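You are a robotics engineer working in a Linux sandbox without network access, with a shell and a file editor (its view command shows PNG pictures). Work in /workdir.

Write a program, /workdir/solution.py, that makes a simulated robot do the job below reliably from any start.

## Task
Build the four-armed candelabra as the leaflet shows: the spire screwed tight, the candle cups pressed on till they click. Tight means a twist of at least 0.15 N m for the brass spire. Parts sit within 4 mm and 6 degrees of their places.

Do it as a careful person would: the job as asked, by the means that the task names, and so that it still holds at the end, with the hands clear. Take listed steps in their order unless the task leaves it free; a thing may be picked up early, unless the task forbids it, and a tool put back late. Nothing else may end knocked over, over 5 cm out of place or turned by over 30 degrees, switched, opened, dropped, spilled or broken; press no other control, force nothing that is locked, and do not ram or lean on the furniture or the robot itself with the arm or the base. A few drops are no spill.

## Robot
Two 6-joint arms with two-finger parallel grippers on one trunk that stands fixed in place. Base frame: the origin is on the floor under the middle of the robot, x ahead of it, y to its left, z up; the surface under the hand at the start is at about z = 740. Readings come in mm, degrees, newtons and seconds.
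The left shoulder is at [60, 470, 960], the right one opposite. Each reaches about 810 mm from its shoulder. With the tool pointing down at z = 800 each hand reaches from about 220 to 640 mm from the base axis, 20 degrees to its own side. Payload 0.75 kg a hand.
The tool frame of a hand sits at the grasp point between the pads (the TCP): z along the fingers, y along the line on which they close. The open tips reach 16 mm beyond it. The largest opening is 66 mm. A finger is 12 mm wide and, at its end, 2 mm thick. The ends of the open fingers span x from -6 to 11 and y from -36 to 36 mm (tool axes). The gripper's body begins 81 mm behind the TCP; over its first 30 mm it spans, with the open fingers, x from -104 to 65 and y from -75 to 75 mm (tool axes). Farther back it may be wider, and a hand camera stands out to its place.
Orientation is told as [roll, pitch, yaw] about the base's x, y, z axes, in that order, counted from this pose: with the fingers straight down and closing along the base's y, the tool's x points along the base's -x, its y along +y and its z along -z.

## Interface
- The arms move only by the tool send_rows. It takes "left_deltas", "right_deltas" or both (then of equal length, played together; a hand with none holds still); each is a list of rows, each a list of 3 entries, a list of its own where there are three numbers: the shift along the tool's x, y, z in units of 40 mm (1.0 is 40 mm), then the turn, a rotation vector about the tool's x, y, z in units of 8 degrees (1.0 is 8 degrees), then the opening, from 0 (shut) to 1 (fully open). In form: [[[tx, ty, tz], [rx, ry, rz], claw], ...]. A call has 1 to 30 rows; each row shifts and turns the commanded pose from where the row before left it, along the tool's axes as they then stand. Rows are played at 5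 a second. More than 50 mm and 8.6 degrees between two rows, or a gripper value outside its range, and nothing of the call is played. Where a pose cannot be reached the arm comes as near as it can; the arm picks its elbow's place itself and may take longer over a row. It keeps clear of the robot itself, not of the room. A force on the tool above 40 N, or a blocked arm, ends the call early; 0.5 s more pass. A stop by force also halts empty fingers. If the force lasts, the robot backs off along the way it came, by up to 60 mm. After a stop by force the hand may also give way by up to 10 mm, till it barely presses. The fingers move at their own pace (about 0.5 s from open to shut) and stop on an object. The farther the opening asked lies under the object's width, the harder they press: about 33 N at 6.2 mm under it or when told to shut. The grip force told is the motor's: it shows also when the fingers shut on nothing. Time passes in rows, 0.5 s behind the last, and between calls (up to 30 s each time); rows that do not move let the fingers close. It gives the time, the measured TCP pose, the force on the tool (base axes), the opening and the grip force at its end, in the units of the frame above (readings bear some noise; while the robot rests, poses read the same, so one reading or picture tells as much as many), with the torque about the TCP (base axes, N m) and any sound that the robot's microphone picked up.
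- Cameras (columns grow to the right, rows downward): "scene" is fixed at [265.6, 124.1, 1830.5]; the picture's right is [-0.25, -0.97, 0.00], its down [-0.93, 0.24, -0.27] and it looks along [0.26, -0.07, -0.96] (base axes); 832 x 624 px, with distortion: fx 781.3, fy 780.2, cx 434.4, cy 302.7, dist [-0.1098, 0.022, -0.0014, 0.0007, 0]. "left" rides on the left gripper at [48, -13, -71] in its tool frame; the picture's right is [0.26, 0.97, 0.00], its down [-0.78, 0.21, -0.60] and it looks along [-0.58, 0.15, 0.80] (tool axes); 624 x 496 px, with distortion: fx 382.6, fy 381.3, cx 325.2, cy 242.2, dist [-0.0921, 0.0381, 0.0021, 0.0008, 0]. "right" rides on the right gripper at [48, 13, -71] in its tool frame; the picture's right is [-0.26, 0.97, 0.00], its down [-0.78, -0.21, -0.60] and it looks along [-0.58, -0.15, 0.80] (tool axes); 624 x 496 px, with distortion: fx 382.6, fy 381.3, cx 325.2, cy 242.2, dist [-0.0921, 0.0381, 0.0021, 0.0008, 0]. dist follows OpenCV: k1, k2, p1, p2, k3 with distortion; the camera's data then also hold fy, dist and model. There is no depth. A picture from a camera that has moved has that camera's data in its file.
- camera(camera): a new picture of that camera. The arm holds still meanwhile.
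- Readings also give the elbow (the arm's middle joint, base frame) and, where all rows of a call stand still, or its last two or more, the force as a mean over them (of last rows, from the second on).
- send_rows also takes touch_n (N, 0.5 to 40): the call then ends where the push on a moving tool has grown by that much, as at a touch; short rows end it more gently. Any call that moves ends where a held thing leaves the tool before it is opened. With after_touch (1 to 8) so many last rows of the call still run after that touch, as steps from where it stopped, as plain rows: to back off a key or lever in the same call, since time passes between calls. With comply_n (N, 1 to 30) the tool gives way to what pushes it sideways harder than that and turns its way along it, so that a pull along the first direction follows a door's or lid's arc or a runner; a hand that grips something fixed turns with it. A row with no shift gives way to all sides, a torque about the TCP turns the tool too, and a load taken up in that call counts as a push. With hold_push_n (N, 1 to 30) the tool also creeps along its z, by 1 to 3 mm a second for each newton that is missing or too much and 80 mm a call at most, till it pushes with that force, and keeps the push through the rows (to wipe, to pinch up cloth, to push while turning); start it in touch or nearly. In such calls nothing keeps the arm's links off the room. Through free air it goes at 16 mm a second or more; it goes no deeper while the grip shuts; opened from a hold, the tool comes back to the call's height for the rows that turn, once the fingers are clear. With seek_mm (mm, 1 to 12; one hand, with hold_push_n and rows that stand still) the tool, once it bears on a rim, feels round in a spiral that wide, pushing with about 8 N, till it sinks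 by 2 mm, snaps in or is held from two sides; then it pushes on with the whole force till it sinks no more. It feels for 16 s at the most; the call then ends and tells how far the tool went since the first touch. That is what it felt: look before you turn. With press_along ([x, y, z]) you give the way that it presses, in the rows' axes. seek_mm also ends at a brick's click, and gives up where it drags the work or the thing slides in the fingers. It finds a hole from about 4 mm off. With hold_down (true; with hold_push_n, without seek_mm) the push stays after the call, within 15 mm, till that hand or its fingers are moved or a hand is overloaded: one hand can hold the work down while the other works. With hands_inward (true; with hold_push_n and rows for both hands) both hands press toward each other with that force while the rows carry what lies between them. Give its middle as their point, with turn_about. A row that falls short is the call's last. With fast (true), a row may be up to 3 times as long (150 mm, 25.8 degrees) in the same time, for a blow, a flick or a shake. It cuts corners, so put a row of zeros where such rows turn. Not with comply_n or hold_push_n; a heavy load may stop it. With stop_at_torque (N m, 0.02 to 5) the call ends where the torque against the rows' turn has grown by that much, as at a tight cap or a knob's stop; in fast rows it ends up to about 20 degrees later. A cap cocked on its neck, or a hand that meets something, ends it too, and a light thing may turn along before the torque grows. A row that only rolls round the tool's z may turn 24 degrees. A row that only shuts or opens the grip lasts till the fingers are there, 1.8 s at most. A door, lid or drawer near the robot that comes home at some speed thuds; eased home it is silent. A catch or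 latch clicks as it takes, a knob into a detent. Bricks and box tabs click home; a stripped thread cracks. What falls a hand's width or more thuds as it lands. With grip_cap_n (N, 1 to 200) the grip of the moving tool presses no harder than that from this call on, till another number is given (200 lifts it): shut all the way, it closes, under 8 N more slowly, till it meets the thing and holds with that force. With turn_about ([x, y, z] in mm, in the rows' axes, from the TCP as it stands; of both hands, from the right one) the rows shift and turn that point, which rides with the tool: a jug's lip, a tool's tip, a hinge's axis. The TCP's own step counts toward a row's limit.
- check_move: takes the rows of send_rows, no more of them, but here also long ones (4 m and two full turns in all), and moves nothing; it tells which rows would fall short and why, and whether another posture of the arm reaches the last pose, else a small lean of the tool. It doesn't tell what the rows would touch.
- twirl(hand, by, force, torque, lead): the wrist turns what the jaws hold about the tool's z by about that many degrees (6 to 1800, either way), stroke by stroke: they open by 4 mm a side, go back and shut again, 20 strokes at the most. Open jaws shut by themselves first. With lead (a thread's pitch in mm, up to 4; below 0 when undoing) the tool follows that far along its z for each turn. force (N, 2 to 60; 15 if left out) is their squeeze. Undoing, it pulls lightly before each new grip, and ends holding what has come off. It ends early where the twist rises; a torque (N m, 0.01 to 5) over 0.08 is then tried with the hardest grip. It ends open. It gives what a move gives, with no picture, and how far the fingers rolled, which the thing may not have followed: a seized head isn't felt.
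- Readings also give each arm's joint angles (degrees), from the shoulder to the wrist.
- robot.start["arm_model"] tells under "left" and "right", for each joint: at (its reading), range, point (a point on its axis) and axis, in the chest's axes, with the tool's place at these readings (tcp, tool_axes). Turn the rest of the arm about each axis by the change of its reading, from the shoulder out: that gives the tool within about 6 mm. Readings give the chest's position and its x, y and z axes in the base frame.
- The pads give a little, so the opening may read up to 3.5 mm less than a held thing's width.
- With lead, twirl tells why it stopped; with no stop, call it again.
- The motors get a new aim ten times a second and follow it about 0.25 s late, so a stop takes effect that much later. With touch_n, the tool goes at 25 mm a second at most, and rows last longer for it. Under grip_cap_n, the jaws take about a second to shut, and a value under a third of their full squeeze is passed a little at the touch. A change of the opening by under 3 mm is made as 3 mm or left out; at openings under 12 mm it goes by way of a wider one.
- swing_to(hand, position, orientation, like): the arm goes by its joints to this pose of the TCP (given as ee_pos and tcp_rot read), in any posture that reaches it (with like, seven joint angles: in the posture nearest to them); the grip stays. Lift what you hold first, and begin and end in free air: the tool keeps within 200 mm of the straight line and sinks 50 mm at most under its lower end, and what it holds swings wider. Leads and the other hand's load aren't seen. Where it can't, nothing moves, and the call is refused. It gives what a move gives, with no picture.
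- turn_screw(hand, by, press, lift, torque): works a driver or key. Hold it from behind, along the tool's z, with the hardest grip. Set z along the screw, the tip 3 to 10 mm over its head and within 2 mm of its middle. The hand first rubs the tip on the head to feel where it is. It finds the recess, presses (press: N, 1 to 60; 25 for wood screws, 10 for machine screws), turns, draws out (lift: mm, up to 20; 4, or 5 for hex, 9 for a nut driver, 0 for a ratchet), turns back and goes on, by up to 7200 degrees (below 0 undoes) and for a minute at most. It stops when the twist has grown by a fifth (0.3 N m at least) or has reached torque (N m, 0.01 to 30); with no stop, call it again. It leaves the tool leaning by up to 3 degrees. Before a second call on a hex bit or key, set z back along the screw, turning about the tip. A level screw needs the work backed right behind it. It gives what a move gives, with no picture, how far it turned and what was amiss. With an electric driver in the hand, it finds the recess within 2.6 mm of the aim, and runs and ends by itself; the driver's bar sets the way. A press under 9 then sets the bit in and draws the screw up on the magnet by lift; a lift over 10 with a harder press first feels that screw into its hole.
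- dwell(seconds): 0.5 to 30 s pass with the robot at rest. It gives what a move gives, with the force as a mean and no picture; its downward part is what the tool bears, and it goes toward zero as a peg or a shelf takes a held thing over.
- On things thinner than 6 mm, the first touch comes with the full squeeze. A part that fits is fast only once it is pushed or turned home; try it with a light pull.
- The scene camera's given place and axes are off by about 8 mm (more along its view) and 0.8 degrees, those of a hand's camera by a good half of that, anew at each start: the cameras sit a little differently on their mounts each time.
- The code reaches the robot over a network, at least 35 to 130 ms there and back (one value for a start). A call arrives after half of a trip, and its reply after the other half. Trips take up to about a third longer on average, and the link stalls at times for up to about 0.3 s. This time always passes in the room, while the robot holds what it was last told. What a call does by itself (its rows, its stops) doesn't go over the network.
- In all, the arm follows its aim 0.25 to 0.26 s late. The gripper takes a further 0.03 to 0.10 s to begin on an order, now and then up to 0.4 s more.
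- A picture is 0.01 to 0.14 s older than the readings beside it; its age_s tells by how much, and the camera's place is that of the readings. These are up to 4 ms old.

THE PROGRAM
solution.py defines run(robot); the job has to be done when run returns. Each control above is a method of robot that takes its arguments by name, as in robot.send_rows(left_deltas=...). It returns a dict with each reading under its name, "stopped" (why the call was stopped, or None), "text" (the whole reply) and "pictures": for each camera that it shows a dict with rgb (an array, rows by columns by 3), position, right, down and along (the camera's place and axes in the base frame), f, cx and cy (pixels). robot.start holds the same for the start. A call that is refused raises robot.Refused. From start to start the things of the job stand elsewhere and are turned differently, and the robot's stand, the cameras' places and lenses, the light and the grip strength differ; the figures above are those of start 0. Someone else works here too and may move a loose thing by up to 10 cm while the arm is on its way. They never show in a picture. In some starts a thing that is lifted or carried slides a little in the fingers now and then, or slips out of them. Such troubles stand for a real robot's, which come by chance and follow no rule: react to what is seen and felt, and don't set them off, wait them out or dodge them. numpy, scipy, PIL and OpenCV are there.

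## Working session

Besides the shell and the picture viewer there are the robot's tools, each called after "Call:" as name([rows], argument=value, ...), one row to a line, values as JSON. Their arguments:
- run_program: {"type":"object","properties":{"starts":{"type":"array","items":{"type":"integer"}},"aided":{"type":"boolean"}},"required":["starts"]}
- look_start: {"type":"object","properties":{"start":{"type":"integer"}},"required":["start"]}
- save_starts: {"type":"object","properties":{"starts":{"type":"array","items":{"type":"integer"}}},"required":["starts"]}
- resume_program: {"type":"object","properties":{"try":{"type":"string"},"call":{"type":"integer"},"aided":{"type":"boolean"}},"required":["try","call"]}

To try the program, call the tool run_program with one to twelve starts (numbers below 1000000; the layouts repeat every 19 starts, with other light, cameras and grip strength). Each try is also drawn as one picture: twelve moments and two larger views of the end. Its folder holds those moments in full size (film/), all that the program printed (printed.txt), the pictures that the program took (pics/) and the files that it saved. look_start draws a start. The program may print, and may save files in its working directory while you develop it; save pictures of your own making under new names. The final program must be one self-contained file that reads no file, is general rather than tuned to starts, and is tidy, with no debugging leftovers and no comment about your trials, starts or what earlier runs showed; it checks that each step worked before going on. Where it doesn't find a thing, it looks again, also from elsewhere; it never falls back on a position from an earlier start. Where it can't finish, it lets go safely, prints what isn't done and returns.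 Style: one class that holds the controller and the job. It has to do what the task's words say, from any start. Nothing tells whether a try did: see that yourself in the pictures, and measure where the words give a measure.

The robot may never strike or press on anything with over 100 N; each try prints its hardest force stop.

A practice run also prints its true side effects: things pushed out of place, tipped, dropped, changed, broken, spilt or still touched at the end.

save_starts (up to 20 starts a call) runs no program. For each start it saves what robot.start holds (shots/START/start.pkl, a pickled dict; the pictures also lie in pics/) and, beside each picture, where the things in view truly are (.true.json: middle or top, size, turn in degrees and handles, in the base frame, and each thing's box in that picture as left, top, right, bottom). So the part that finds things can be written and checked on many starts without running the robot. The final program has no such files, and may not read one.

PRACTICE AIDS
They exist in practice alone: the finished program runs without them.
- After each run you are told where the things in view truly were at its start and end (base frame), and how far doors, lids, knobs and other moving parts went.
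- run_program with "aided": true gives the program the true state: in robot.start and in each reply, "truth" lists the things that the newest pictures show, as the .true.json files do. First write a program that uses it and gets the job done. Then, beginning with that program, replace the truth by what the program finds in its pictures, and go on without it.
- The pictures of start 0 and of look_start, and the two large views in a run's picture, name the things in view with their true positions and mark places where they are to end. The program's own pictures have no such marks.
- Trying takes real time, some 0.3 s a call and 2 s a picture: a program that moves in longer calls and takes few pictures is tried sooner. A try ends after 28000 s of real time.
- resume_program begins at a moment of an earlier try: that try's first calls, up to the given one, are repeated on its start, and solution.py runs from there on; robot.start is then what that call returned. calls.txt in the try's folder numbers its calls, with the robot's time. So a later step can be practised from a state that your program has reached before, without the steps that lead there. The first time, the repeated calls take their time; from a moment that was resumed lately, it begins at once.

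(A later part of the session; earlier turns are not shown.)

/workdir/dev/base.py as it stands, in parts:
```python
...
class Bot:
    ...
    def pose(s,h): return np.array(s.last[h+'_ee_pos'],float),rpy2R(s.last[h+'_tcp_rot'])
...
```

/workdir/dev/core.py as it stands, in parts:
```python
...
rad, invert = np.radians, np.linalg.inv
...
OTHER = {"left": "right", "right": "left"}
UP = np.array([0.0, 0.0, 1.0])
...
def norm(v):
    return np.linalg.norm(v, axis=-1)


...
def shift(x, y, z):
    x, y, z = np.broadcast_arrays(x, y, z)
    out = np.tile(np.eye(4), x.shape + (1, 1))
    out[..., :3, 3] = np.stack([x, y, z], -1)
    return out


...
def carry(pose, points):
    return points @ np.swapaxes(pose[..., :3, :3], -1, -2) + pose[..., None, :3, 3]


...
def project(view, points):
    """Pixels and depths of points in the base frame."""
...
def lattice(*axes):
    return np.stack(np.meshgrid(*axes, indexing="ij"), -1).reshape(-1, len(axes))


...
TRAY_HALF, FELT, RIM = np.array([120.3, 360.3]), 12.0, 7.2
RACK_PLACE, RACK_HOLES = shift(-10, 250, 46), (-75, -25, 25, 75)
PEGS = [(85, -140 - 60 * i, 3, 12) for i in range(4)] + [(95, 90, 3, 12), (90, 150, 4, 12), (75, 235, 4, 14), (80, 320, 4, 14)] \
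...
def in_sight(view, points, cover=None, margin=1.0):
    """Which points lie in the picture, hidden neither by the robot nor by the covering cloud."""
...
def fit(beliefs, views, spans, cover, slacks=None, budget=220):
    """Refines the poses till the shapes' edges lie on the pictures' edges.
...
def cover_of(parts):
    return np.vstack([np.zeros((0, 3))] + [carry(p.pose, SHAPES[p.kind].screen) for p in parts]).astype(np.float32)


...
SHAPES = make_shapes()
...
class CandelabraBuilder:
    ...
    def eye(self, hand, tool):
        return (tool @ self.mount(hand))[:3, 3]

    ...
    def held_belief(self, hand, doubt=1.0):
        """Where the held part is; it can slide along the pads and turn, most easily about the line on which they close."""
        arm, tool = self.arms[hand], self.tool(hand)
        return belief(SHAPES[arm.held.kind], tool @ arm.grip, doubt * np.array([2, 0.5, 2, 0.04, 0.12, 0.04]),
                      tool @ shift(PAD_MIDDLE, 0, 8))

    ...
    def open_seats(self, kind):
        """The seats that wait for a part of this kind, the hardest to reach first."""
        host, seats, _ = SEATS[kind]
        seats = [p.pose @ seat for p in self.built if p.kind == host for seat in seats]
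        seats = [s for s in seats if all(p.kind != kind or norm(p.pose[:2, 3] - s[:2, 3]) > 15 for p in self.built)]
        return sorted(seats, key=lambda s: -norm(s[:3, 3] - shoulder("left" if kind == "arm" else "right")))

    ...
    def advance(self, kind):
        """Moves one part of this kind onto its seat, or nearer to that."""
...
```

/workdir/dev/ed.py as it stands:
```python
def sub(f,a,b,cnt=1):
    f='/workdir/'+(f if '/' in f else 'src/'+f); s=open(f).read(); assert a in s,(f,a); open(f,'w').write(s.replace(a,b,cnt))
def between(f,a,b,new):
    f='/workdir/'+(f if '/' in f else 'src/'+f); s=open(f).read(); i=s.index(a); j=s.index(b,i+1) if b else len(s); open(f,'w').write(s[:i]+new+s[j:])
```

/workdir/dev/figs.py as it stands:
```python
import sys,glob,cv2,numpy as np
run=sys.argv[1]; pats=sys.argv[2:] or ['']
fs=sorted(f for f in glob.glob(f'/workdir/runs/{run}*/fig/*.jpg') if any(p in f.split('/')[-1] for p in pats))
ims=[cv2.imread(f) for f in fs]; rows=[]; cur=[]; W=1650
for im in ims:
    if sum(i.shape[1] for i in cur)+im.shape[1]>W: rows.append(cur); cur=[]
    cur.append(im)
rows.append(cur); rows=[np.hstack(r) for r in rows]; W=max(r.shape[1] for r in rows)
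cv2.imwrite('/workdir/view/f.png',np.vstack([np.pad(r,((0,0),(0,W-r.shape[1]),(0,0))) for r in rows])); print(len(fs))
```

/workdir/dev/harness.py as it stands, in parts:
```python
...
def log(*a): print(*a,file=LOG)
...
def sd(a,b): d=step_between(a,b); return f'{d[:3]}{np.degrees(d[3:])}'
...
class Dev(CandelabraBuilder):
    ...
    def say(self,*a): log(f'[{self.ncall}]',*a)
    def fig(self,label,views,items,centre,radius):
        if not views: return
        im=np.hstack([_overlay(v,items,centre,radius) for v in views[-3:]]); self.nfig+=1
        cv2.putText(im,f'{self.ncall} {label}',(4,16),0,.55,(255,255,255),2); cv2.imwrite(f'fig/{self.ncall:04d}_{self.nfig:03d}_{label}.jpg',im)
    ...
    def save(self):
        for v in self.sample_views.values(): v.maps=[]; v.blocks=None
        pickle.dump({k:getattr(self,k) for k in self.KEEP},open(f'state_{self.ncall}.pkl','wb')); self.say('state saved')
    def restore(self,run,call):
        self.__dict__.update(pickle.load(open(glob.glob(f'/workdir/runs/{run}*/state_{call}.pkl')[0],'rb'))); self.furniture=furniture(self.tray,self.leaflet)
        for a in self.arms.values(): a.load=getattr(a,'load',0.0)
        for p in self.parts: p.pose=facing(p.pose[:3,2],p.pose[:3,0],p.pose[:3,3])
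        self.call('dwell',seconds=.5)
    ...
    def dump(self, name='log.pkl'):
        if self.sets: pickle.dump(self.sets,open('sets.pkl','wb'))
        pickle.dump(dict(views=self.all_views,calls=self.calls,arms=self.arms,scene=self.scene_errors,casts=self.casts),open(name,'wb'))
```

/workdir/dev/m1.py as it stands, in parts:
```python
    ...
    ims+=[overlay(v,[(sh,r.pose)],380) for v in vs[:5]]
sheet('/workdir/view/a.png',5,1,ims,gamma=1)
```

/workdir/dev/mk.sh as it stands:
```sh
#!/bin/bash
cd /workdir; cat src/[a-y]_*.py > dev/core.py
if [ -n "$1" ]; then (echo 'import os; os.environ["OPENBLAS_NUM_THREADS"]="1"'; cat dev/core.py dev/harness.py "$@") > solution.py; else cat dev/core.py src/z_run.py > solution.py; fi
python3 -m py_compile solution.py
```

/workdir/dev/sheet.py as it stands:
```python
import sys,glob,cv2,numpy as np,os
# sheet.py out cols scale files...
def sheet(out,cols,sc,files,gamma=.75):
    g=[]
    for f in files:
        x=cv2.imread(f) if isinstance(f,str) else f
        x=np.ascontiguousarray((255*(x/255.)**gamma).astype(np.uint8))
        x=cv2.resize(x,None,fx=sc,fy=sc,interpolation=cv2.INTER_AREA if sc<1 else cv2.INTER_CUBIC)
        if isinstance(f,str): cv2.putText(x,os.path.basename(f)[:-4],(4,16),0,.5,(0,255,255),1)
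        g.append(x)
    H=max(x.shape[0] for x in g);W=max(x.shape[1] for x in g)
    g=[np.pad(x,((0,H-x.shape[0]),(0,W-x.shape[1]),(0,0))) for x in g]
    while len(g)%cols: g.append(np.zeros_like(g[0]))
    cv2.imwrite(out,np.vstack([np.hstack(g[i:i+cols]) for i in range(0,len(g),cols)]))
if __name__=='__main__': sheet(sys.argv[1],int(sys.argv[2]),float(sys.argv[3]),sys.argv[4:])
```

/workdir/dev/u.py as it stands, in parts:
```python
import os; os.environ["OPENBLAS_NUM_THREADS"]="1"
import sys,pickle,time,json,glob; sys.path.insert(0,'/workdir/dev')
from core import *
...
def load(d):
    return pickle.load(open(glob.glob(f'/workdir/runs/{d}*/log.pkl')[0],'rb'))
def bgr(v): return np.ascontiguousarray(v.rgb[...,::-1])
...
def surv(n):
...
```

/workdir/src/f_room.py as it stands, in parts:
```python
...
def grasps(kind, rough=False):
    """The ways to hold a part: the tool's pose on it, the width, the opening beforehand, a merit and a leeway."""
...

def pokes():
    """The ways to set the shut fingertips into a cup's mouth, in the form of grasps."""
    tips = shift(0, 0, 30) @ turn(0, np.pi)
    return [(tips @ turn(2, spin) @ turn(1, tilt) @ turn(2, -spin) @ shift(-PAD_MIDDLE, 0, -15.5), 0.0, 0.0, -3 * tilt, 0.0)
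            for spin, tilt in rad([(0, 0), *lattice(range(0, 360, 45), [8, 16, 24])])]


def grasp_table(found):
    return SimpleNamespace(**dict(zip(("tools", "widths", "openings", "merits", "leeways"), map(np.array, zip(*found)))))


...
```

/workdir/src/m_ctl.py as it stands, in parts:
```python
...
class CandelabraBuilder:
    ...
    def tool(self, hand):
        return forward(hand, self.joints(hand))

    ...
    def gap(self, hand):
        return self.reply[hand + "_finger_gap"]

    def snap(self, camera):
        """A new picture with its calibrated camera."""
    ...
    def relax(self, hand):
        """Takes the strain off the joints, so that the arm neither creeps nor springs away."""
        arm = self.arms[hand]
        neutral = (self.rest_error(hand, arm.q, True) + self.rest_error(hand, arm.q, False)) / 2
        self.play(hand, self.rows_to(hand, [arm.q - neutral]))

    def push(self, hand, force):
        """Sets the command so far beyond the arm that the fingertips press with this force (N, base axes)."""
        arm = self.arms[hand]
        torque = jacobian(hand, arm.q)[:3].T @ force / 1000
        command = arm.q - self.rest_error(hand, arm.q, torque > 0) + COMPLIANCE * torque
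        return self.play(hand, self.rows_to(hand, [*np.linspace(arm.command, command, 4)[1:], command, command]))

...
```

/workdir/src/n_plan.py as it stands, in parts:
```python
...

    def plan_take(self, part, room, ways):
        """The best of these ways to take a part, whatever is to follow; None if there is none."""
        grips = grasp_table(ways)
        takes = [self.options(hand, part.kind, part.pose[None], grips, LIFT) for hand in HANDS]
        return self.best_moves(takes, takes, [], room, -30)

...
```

```bash
cd /workdir && cut -c1-500 runs/027_start7/log.txt
```

```text
[681] take cup [ 575. -442.  744.] right tilt 24 28 w 29.3 score 0.7 seat t=2
[686]   refit cup [1.15, 1.14, 0.27, 1.18] [-0.8  0.1  0.5][-2.6 -0.7  0.3] low 1.7
[689]   gripped 28.2
[691]   rose 41.8 [-0.5, 0.06, -5.54]   held gap 28.2 F 29.5 sup 0.32 n 155 [1.5 0.3 0.1][ 1.2 -1.3 -0.9]
[695]   work sup 0.28 n 293 [-1.3 -0.5  0.7][-0.1 -0.2  0.8] slack [-0.1 -0.3  0.4]
[695]   sight seat 0.32/360 [ 0.3  0.  -0.3][-0.  0.  0.] held 0.32/292 [ 0.1  0.  -0.2][ 1.  -0.  -0.6] at [-0.3 -0.3 22.9]
[699]   work sup 0.28 n 281 [0.3 0.2 0.4][-0.  -0.1 -0.1] slack [ 0.1 -0.3  0.6]
[699]   sight seat 0.35/338 [ 0.7 -0.2 -0.6][ 0.1  0.1 -0. ] held 0.29/297 [-0.2 -0.1  0.3][ 0.3 -0.2 -0.1] at [-1.  -0.6 13.9]
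[704]   slide 10.8 [-0.9 -0.  15.5] [ 0.3 -0.4  7.4] [ 0.6 -0.3  6.9]
[707]    SOUND thud
[709]   work sup 0.30 n 289 [-0.4 -0.3 -0.6][ 0.   0.  -0.2] slack [-0.5 -0.2 -0. ]
[709]   seated cup None sup 0.07/736 [ 0.7 -3.2  0.1]
[709] state saved
[711] [([613.0, 21.0, 765.0], 148.0, 78), ([596.0, -310.0, 764.0], 115.0, 78), ([340.0, 122.0, 753.0], 86.0, 78)] [([432.0, 9.0, 893.0], 174.0, 1), ([333.0, 112.0, 893.0], 50.0, 1), ([229.0, 13.0, 893.0], 110.0, 1), ([327.0, -91.0, 893.0], -162.0, 1)]
[714]   work sup 0.18 n 200 [ 1.4  0.5 -0. ][-0.   0.1  0.5] slack
[718]     4 [ -2.9   1.  -13.9] [ 0.6 -0.5  2.4] [ 0.6  0.9 -0.1]
[719]     8 [ -6.2   1.7 -24.2] [ 2.1 -1.6  5.2] [ 1.7  1.9 -0.3]
[720]     12 [ -6.2   2.4 -25.9] [-0.1  3.2 18.3] [ 1.9  1.9 -0.6]
[721]     16 [ -6.2   2.7 -26.2] [-2.2  5.9 22.8] [ 1.9  2.  -0.9]
[722]     20 [ -6.1   2.8 -26.5] [ 1.   2.4 28.6] [ 1.9  1.9 -1. ]
[723]     24 [ -6.    2.9 -26.7] [ 0.4  4.7 33.5] [ 2.   1.9 -1.1]
[724]     28 [ -6.    3.3 -27.3] [-2.7  8.7 36.7] [ 2.   2.  -1.1]
[725]    STOP send_rows stopped in row 3 (left hand): the force on the tool passed its limit at 40 N (the readings are from after the stop); the commanded pose is now the measured one
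Traceback (most recent call last):
  File "solution.py", line 1934, in run
    b.say(b.truth('cup'),b.truth('pan')); b.say('pressed',b.press(b.built[-1])); b.say(b.truth('cup'),b.truth('pan'),b.truth('foot')); b.save()
                                                          ~~~~~~~^^^^^^^^^^^^^
  File "solution.py", line 1726, in press
    self.note(force, off, np.array(self.reply[hand + "_mean force"]), np.degrees(step_between(tool, self.tool(hand))[3:]))
                                   ~~~~~~~~~~^^^^^^^^^^^^^^^^^^^^^^
KeyError: 'left_mean force'

[725] t=86 cpu=4
```

```bash
cd /workdir; cat > dev/exp8.py <<'EOF'
class Stop(Exception): pass
def run(robot):
    b=Dev(robot); b.sets=[]
    def let_go(h):
        b.save(); t0=b.tool(h); o=OTHER[h]; ims=[]; part=b.arms[h].held
        def pic():
            vs=[b.snap(h),b.snap(o)]; s=fit([b.held_belief(h,2)],vs,(6,4,2,1.5),cover_of([]),[.2,1.])
            g=b.open_seats('cup')[0]; b.say('     cup',(invert(g)@s.pose)[:3,3],(invert(g)@s.pose)[:3,2]*57,'in hand',sd(np.eye(4),s.motion),s.support)
            b.fig('push',vs,[],(g@shift(0,0,15))[:3,3],36)
        pic()
        for f in (0,4,7,10,13,16,19,22):
            b.push(h,-f*UP); b.say(f,sd(t0,b.tool(h)),b.reply.get(h+'_mean force'),b.gap(h)); pic()
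            if b.clicks or norm(b.tool(h)[:3,3]-t0[:3,3])>20: break
        b.relax(h); pic(); raise Stop
    b.let_go=let_go
    try:
        b.restore('026',680)
        b.advance('cup')
    except Exception: log(traceback.format_exc())
    finally: b.say(f't={time.time()-b.t0:.0f} cpu={time.process_time():.0f}'); b.dump()
EOF
bash dev/mk.sh dev/exp8.py
```

```text
(no output)
```

Call:
resume_program(try="026_start7", call=680, aided=true)

```text
start 7: the program ran to its end; ended at 1151 s after 46 calls; force stops 0; side effects: cd cup2 is still touched; picture: runs/028_start7/film.png
truly, at the start (base frame, mm): candelabra foot middle [507.0, -108.0, 845.0], turned 171.0 degrees; baluster stem middle [441.0, 325.0, 773.0], turned -162.0 degrees; four-way hub middle [606.0, 181.0, 772.0], turned -45.0 degrees; copper knop middle [540.0, 77.0, 769.0], turned -91.0 degrees; scroll arm middle [507.0, 269.0, 781.0], turned 79.0 degrees; drip pan middle [451.0, -244.0, 765.0], turned -90.0 degrees; scroll arm middle [614.0, 312.0, 757.0], turned 72.0 degrees; drip pan middle [451.0, -334.0, 765.0], turned -90.0 degrees; scroll arm middle [483.0, 54.0, 760.0], turned 160.0 degrees; drip pan middle [536.0, -244.0, 765.0], turned -90.0 degrees; scroll arm middle [402.0, 128.0, 755.0], turned -12.0 degrees; drip pan middle [536.0, -334.0, 765.0], turned -90.0 degrees; brass spire middle [613.0, -97.0, 763.0], turned 74.0 degrees; candle cup middle [613.0, 21.0, 765.0], turned 146.0 degrees; candle cup middle [596.0, -311.0, 765.0], turned 114.0 degrees; candle cup middle [573.0, -428.0, 758.0], turned -104.0 degrees
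truly, at the end (base frame, mm): candelabra foot middle [330.0, 11.0, 833.0], turned 176.0 degrees; baluster stem middle [330.0, 10.0, 807.0], turned 174.0 degrees; four-way hub middle [330.0, 11.0, 860.0], turned -91.0 degrees; copper knop middle [331.0, 10.0, 897.0], turned -135.0 degrees; scroll arm middle [264.0, 12.0, 875.0], turned 179.0 degrees; drip pan middle [432.0, 9.0, 893.0], turned 174.0 degrees; scroll arm middle [331.0, 77.0, 875.0], turned 89.0 degrees; drip pan middle [332.0, 113.0, 892.0], turned 49.0 degrees; scroll arm middle [328.0, -55.0, 876.0], turned -91.0 degrees; drip pan middle [229.0, 13.0, 893.0], turned 110.0 degrees; scroll arm middle [396.0, 9.0, 875.0], turned -1.0 degrees; drip pan middle [327.0, -91.0, 893.0], turned -162.0 degrees; brass spire middle [330.0, 11.0, 943.0], turned -79.0 degrees; candle cup middle [613.0, 21.0, 765.0], turned 148.0 degrees; candle cup middle [596.0, -310.0, 764.0], turned 115.0 degrees; candle cup middle [332.0, 112.0, 917.0], turned -141.0 degrees
```

```bash
cd /workdir && cut -c1-300 runs/028_start7/log.txt | grep -v '^  '; python3 dev/figs.py 028 push
```

```text
[681] take cup [ 575. -442.  744.] right tilt 24 28 w 29.3 score 0.7 seat t=2
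[686]   refit cup [1.06, 1.07, 0.32, 1.16] [-0.6 -0.1  0.1][-2.4 -0.7  0.4] low 1.3
[689]   gripped 28.2
[691]   rose 42.7 [0.81, 0.44, -5.43]   held gap 28.2 F 29.8 sup 0.32 n 159 [1.9 0.4 0.3][-0.3  0.  -0.2]
[695]   work sup 0.28 n 287 [-1.2 -0.2  0.8][-0.1 -0.2  0.7] slack [-0.1 -0.2  0.4]
[695]   sight seat 0.31/350 [ 0.3  0.1 -0.4][-0. -0. -0.] held 0.32/293 [ 0.   0.2 -0.4][-0.1 -0.1  0. ] at [ 0.6  0.5 22.3]
[700]   work sup 0.29 n 274 [ 0.1 -0.3  0.1][-0.1 -0.1 -0.1] slack [ 0.1 -0.6  0.1]
[700]   sight seat 0.38/325 [ 0.5 -0.1 -0.6][ 0.2  0.2 -0. ] held 0.29/293 [-0.1  0.   0.1][-0.1 -0.   0.1] at [-2.5  1.6 11.3]
[705]   work sup 0.30 n 283 [ 0.1 -0.1  0.2][-0.  -0.1  0.1] slack [ 0.1 -0.2  0.3]
[705]   sight seat 0.33/329 [ 0.6 -0.1 -0.4][ 0.1  0.  -0. ] held 0.31/292 [ 0.2  0.  -0.3][-0. -0.  0.] at [-0.1  0.3 17.2]
[709]   slide 10.8 [-0.   0.  13.1] [ 1.7 -1.   5.1]
[709] state saved
[711]      cup [ 1.8 -1.3  4.3] [-1.2 -0.6 57. ] in hand [-0.1  0.1 -0.9][-0.7 -0.4  0.4] 0.29888286878271964
[712] 0 [1.2 0.2 5.8][ 0.5 -0.5 -0.1] [3.18, 7.6, -2.41] 27.5
[714]      cup [ 2.8 -2.8 10.4] [-1.8 -0.1 57. ] in hand [ 0.   0.2 -1.1][-0.7 -0.4  0.4] 0.3378185960629349
[715] 4 [-0.4 -1.2 -0.1][ 0.  -0.1  0.1] [-0.32, -0.09, 6.03] 27.5
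[717]      cup [ 1.6 -1.2  4.4] [-2.3 -0.5 57. ] in hand [-0.3  0.2 -1.1][-1.1 -1.3  0.6] 0.28198597303331296
[718] 7 [-0.8 -1.1 -2.2][ 0.1 -0.   0.1] [3.04, 7.92, 11.48] 27.5
[720]      cup [ 2.1 -1.   2.4] [-2.8 -0.1 56.9] in hand [-0.4  0.2 -1.1][-1.  -1.9  0.5] 0.29658396237179674
[721]    SOUND snap
[721] 10 [-2.1 -2.3 -7.2][-0.4  0.3  0.1] [2.07, 6.5, 14.1] 27.2
[723]      cup [ 2.1 -0.7 -1.3] [-4.6  1.4 56.8] in hand [-1.1  0.2 -2. ][-0.7 -4.8  0.3] 0.29466407575981823
[726]      cup [ 1.9 -1.  -0.8] [-4.6  1.5 56.8] in hand [-1.1  0.2 -2. ][-0.6 -4.8  0.3] 0.28825011130381845
Traceback (most recent call last):
<run_path>.Stop

[726] t=72 cpu=4
6
```

View /workdir/view/f.png

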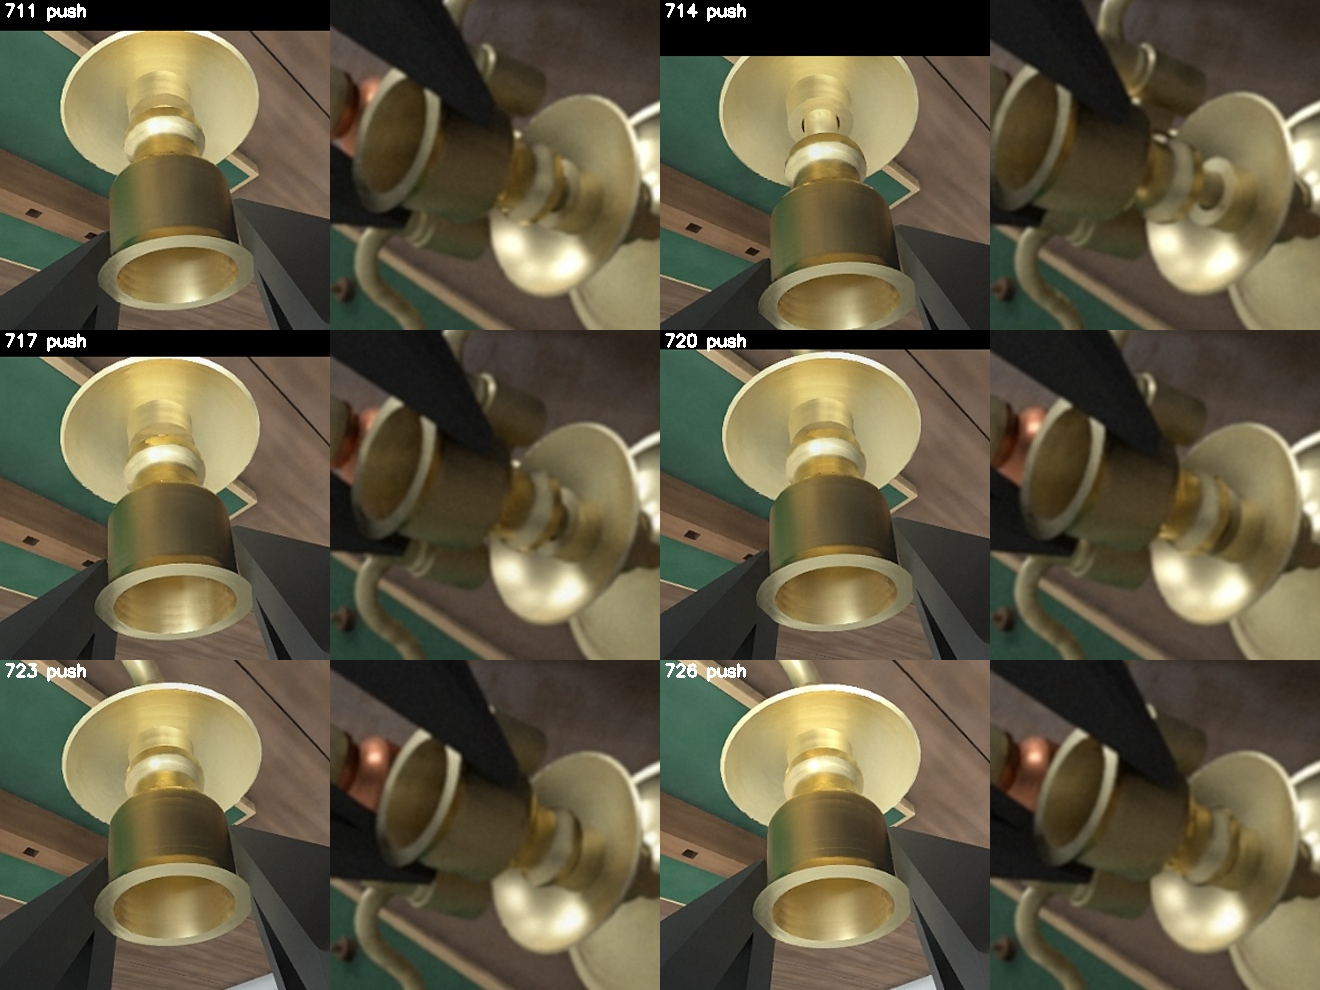

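```bash
cd /workdir/dev && sed -n 40,80p u.py; cat p5.py; ls ../surv | head -30; python3 - <<'EOF'
import sys; sys.path.insert(0,'/workdir/dev')
from ed import *
between('f_room.py','def pokes(','def grasp_table(','')
sub('n_plan.py','''    def plan_take(self, part, room, ways):
        """The best of these ways to take a part, whatever is to follow; None if there is none."""
        grips = grasp_table(ways)
''','''    def plan_take(self, part, room, rough=False):
        """The best grasp of a part, whatever is to follow; None if there is none."""
        grips = grasp_table(grasps(part.kind, rough))
''')
EOF
```

```text
    return L,b
def overlay(v,items,size=300,pad=1.15,cover=None,whole=False):
    """items: (shape,pose); crop round the first"""
    sh,T=items[0]; c,d=project(v,carry(T,sh.middle[None])); r=sh.reach*v.lens[0,0]/d[0]*pad if not isinstance(pad,tuple) else 0
    if isinstance(pad,tuple): c,d=project(v,carry(T,np.array([pad[:3]],float))); r=pad[3]*v.lens[0,0]/d[0]
    s=size/2/r; M=np.array([[s,0,size/2-s*c[0,0]],[0,s,size/2-s*c[0,1]]]); sz=(size,size)
    if whole: s=whole; M=np.array([[s,0,(s-1)/2],[0,s,(s-1)/2]],float); sz=(int(v.rgb.shape[1]*s),int(v.rgb.shape[0]*s))
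    im=cv2.warpAffine(bgr(v),M,sz,flags=cv2.INTER_CUBIC)
    for sh,T in items:
        P,A,O=outline(sh,carry(invert(T),v.pose[None,:3,3])[0],int(max(150,size*.9)) if not isinstance(pad,tuple) else 5000); P=carry(T,P); ok=in_sight(v,P,cover)
        for p,o in zip(project(v,P[ok])[0]@M[:,:2].T+M[:,2],O[ok]): cv2.circle(im,(int(p[0]*16),int(p[1]*16)),14,(0,0,255) if o else (255,0,255),-1,cv2.LINE_AA,4)
    return im
def seen_share(v,sh,T): return in_sight(v,carry(T,sh.cloud[::7,:3])).mean()
KIND={'candelabra foot':'foot','baluster stem':'stem','four-way hub':'hub','copper knop':'knop','brass spire':'spire','scroll arm':'arm','drip pan':'pan','candle cup':'cup'}
def surv(n):
    L=pickle.load(open(f'/workdir/surv/{n}.pkl','rb')); b=builder(L)
    for v in L['views']: v.maps=[]; b.locate(v)
    T=[]
    for v in L['views']:
        for t in (v.truth or []):
            if not any(norm(np.subtract(t['centre'],o['centre']))<5 for o in T): T.append(t)
    L['truth']=T
    return L,b
from u import *
for n in range(19,38):
    D,tr,lf=pickle.load(open(f'surv/{n}_det.pkl','rb'))
    f=[T for k,T in D if k=='foot'][0]; l=invert(tr)@f
    print(n,n%19,f[:3,3].round(),'in tray',l[:3,3].round(),'yaw',round(np.degrees(np.arctan2(f[1,0],f[0,0]))%90),'tilt',np.degrees(np.arccos(f[2,2])).round(1),'tray',tr[:3,3].round(),np.degrees(np.arctan2(tr[1,0],tr[0,0])).round(),'dist',[round(norm(f[:2,3]-shoulder(h)[:2])) for h in HANDS],'leaf',lf[:2,3].round())
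19.pkl
19_det.pkl
20.pkl
20_det.pkl
21.pkl
21_det.pkl
22.pkl
22_det.pkl
23.pkl
23_det.pkl
24.pkl
24_det.pkl
25.pkl
25_det.pkl
26.pkl
26_det.pkl
27.pkl
27_det.pkl
28.pkl
28_det.pkl
29.pkl
29_det.pkl
30.pkl
30_det.pkl
31.pkl
31_det.pkl
32.pkl
32_det.pkl
33.pkl
33_det.pkl
```

```bash
cd /workdir && cat > dev/p6.py <<'EOF'
from u import *
W=330; tiles=[]
col=dict(foot=(0,120,200),stem=(0,0,255),hub=(255,0,0),knop=(0,60,160),spire=(255,0,255),arm=(0,0,0),pan=(0,150,0),cup=(200,150,0))
for n in range(19,38):
    D,tr,lf=pickle.load(open(f'/workdir/surv/{n}_det.pkl','rb'))
    s=.4; im=np.full((240,420,3),255,np.uint8); px=lambda P:np.c_[210-P[:,1]*s,(800-P[:,0])*s].round().astype(int)
    cv2.polylines(im,[px(carry(tr,np.c_[[-1,-1,1,1]*TRAY_HALF[:1],[-1,1,1,-1]*TRAY_HALF[1:],[0]*4]))],True,(0,180,0))
    cv2.polylines(im,[px(carry(tr@RACK_PLACE,np.c_[[-12,-12,12,12],[-95,95,95,-95],[0]*4]))],True,(100,100,100))
    cv2.polylines(im,[px(carry(lf,np.array([[0,-228,0],[0,228,0]])))],False,(100,100,100),2)
    for x,y,r,h in PEGS: cv2.circle(im,px(carry(tr,np.array([[x,y,0]])))[0],1,(150,150,150),-1)
    for k,T in D:
        for p in px(carry(T,SHAPES[k].cloud[:,:3])):
            if 0<=p[1]<240 and 0<=p[0]<420: im[p[1],p[0]]=col[k]
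    c=px(np.array([[325,10,0]]))[0]; cv2.circle(im,c,25,(0,120,200)); cv2.circle(im,c,50,(200,200,200)); cv2.putText(im,f'{n} ({n%19})',(3,14),0,.5,(0,0,0)); cv2.rectangle(im,(0,0),(419,239),(0,0,0)); tiles.append(im)
tiles.append(tiles[0]*0)
cv2.imwrite('/workdir/view/a.png',np.vstack([np.hstack(tiles[i:i+4]) for i in range(0,20,4)]))
EOF
bash dev/mk.sh dev/exp8.py; python3 dev/p6.py
```

```text
(no output)
```

View /workdir/view/a.png

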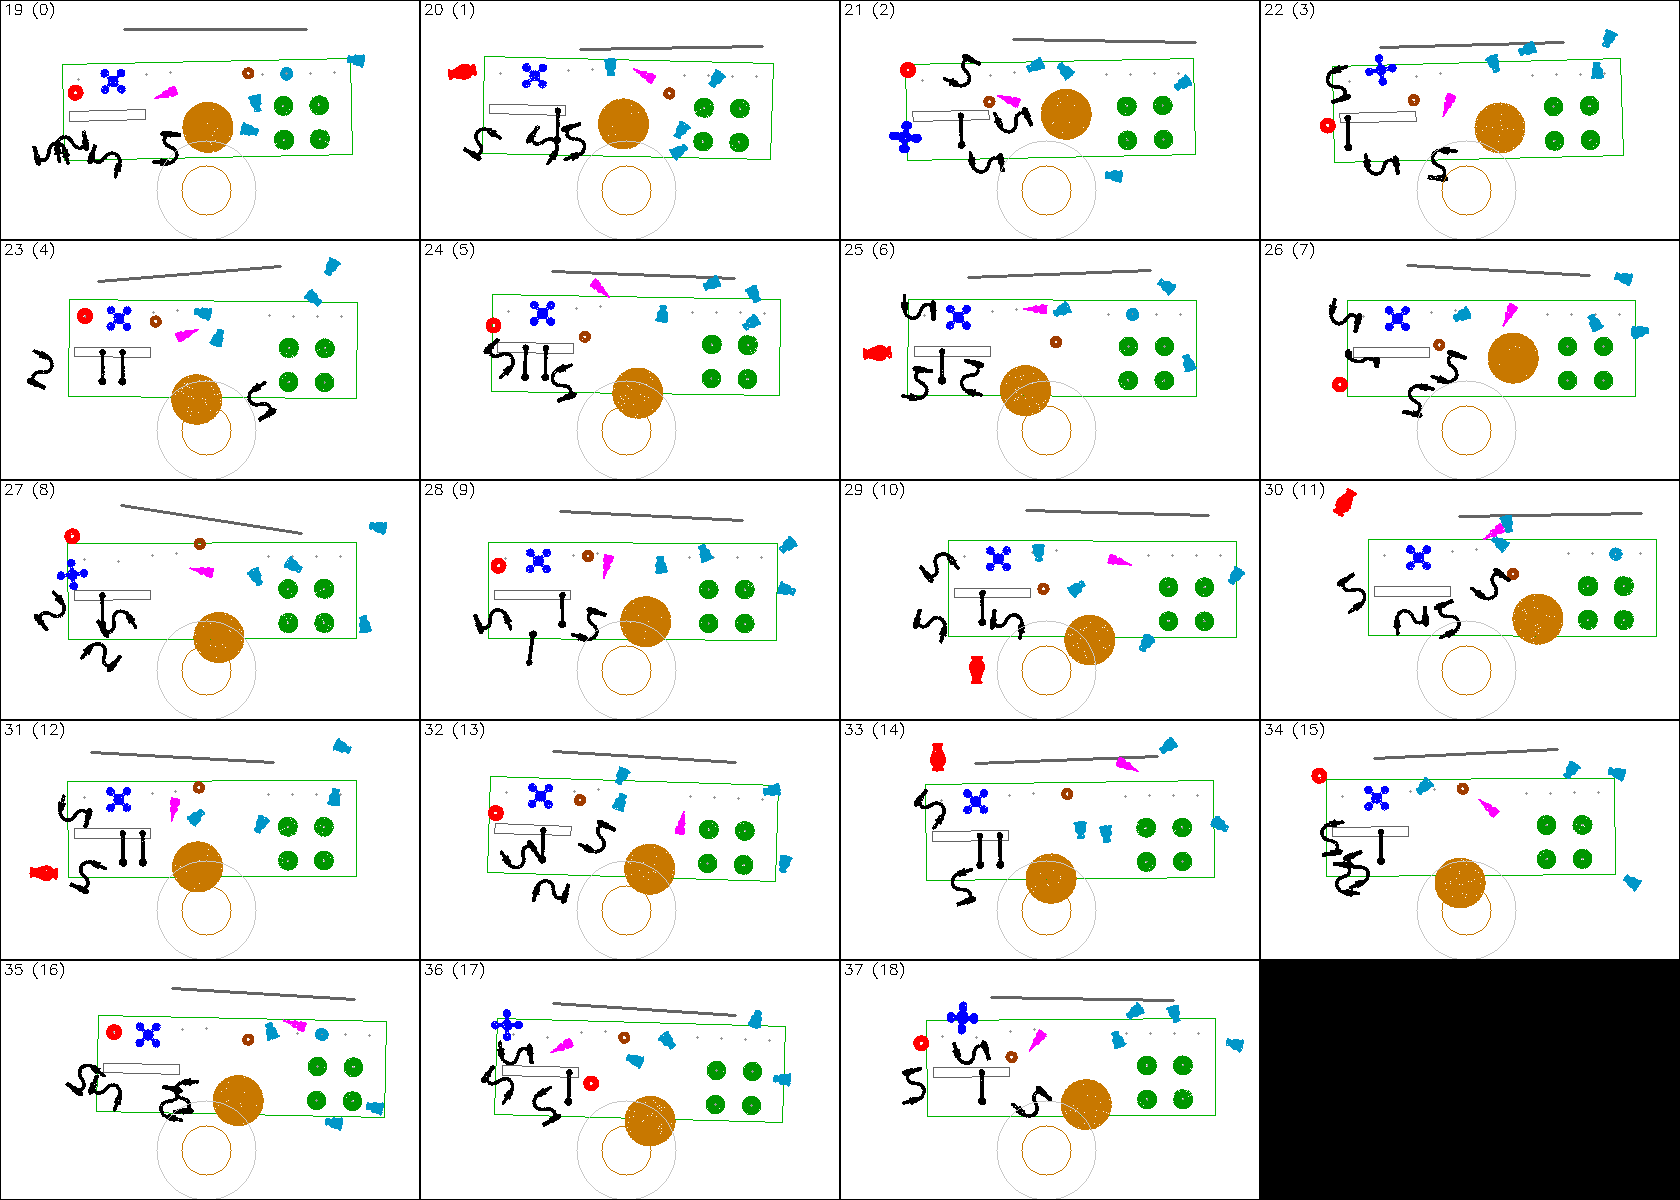

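```bash
cd /workdir && cat > dev/p7.py <<'EOF'
from u import *
rows=[]
for n,c in ((30,(680,-75)),(22,(680,-140)),(24,(680,75)),(24,(690,-200)),(33,(690,-190))):
    L,b=surv(n); D,tr,lf=pickle.load(open(f'/workdir/surv/{n}_det.pkl','rb'))
    P=np.array([[*c,755.]]); vs=[v for v in L['views'] if in_sight(v,P)[0]]
    vs=sorted(vs,key=lambda v:norm(v.pose[:3,3]-P[0]))[:5]; row=[]
    for v in vs:
        p,d=project(v,P); r=85*v.lens[0,0]/d[0]; s=160/r; M=np.array([[s,0,160-s*p[0,0]],[0,s,160-s*p[0,1]]])
        im=cv2.warpAffine(bgr(v),M,(320,320),flags=cv2.INTER_CUBIC)
        e=project(v,carry(lf,lattice([0],np.arange(-228,229,6.),[0])))[0]@M[:,:2].T+M[:,2]
        for q in e: cv2.circle(im,q.astype(int),1,(0,0,255),-1)
        row.append(im)
    rows.append(np.hstack(row+[row[0]*0]*(5-len(row))))
cv2.imwrite('/workdir/view/a.png',np.vstack(rows))
EOF
python3 dev/p7.py
```

```text
(no output)
```

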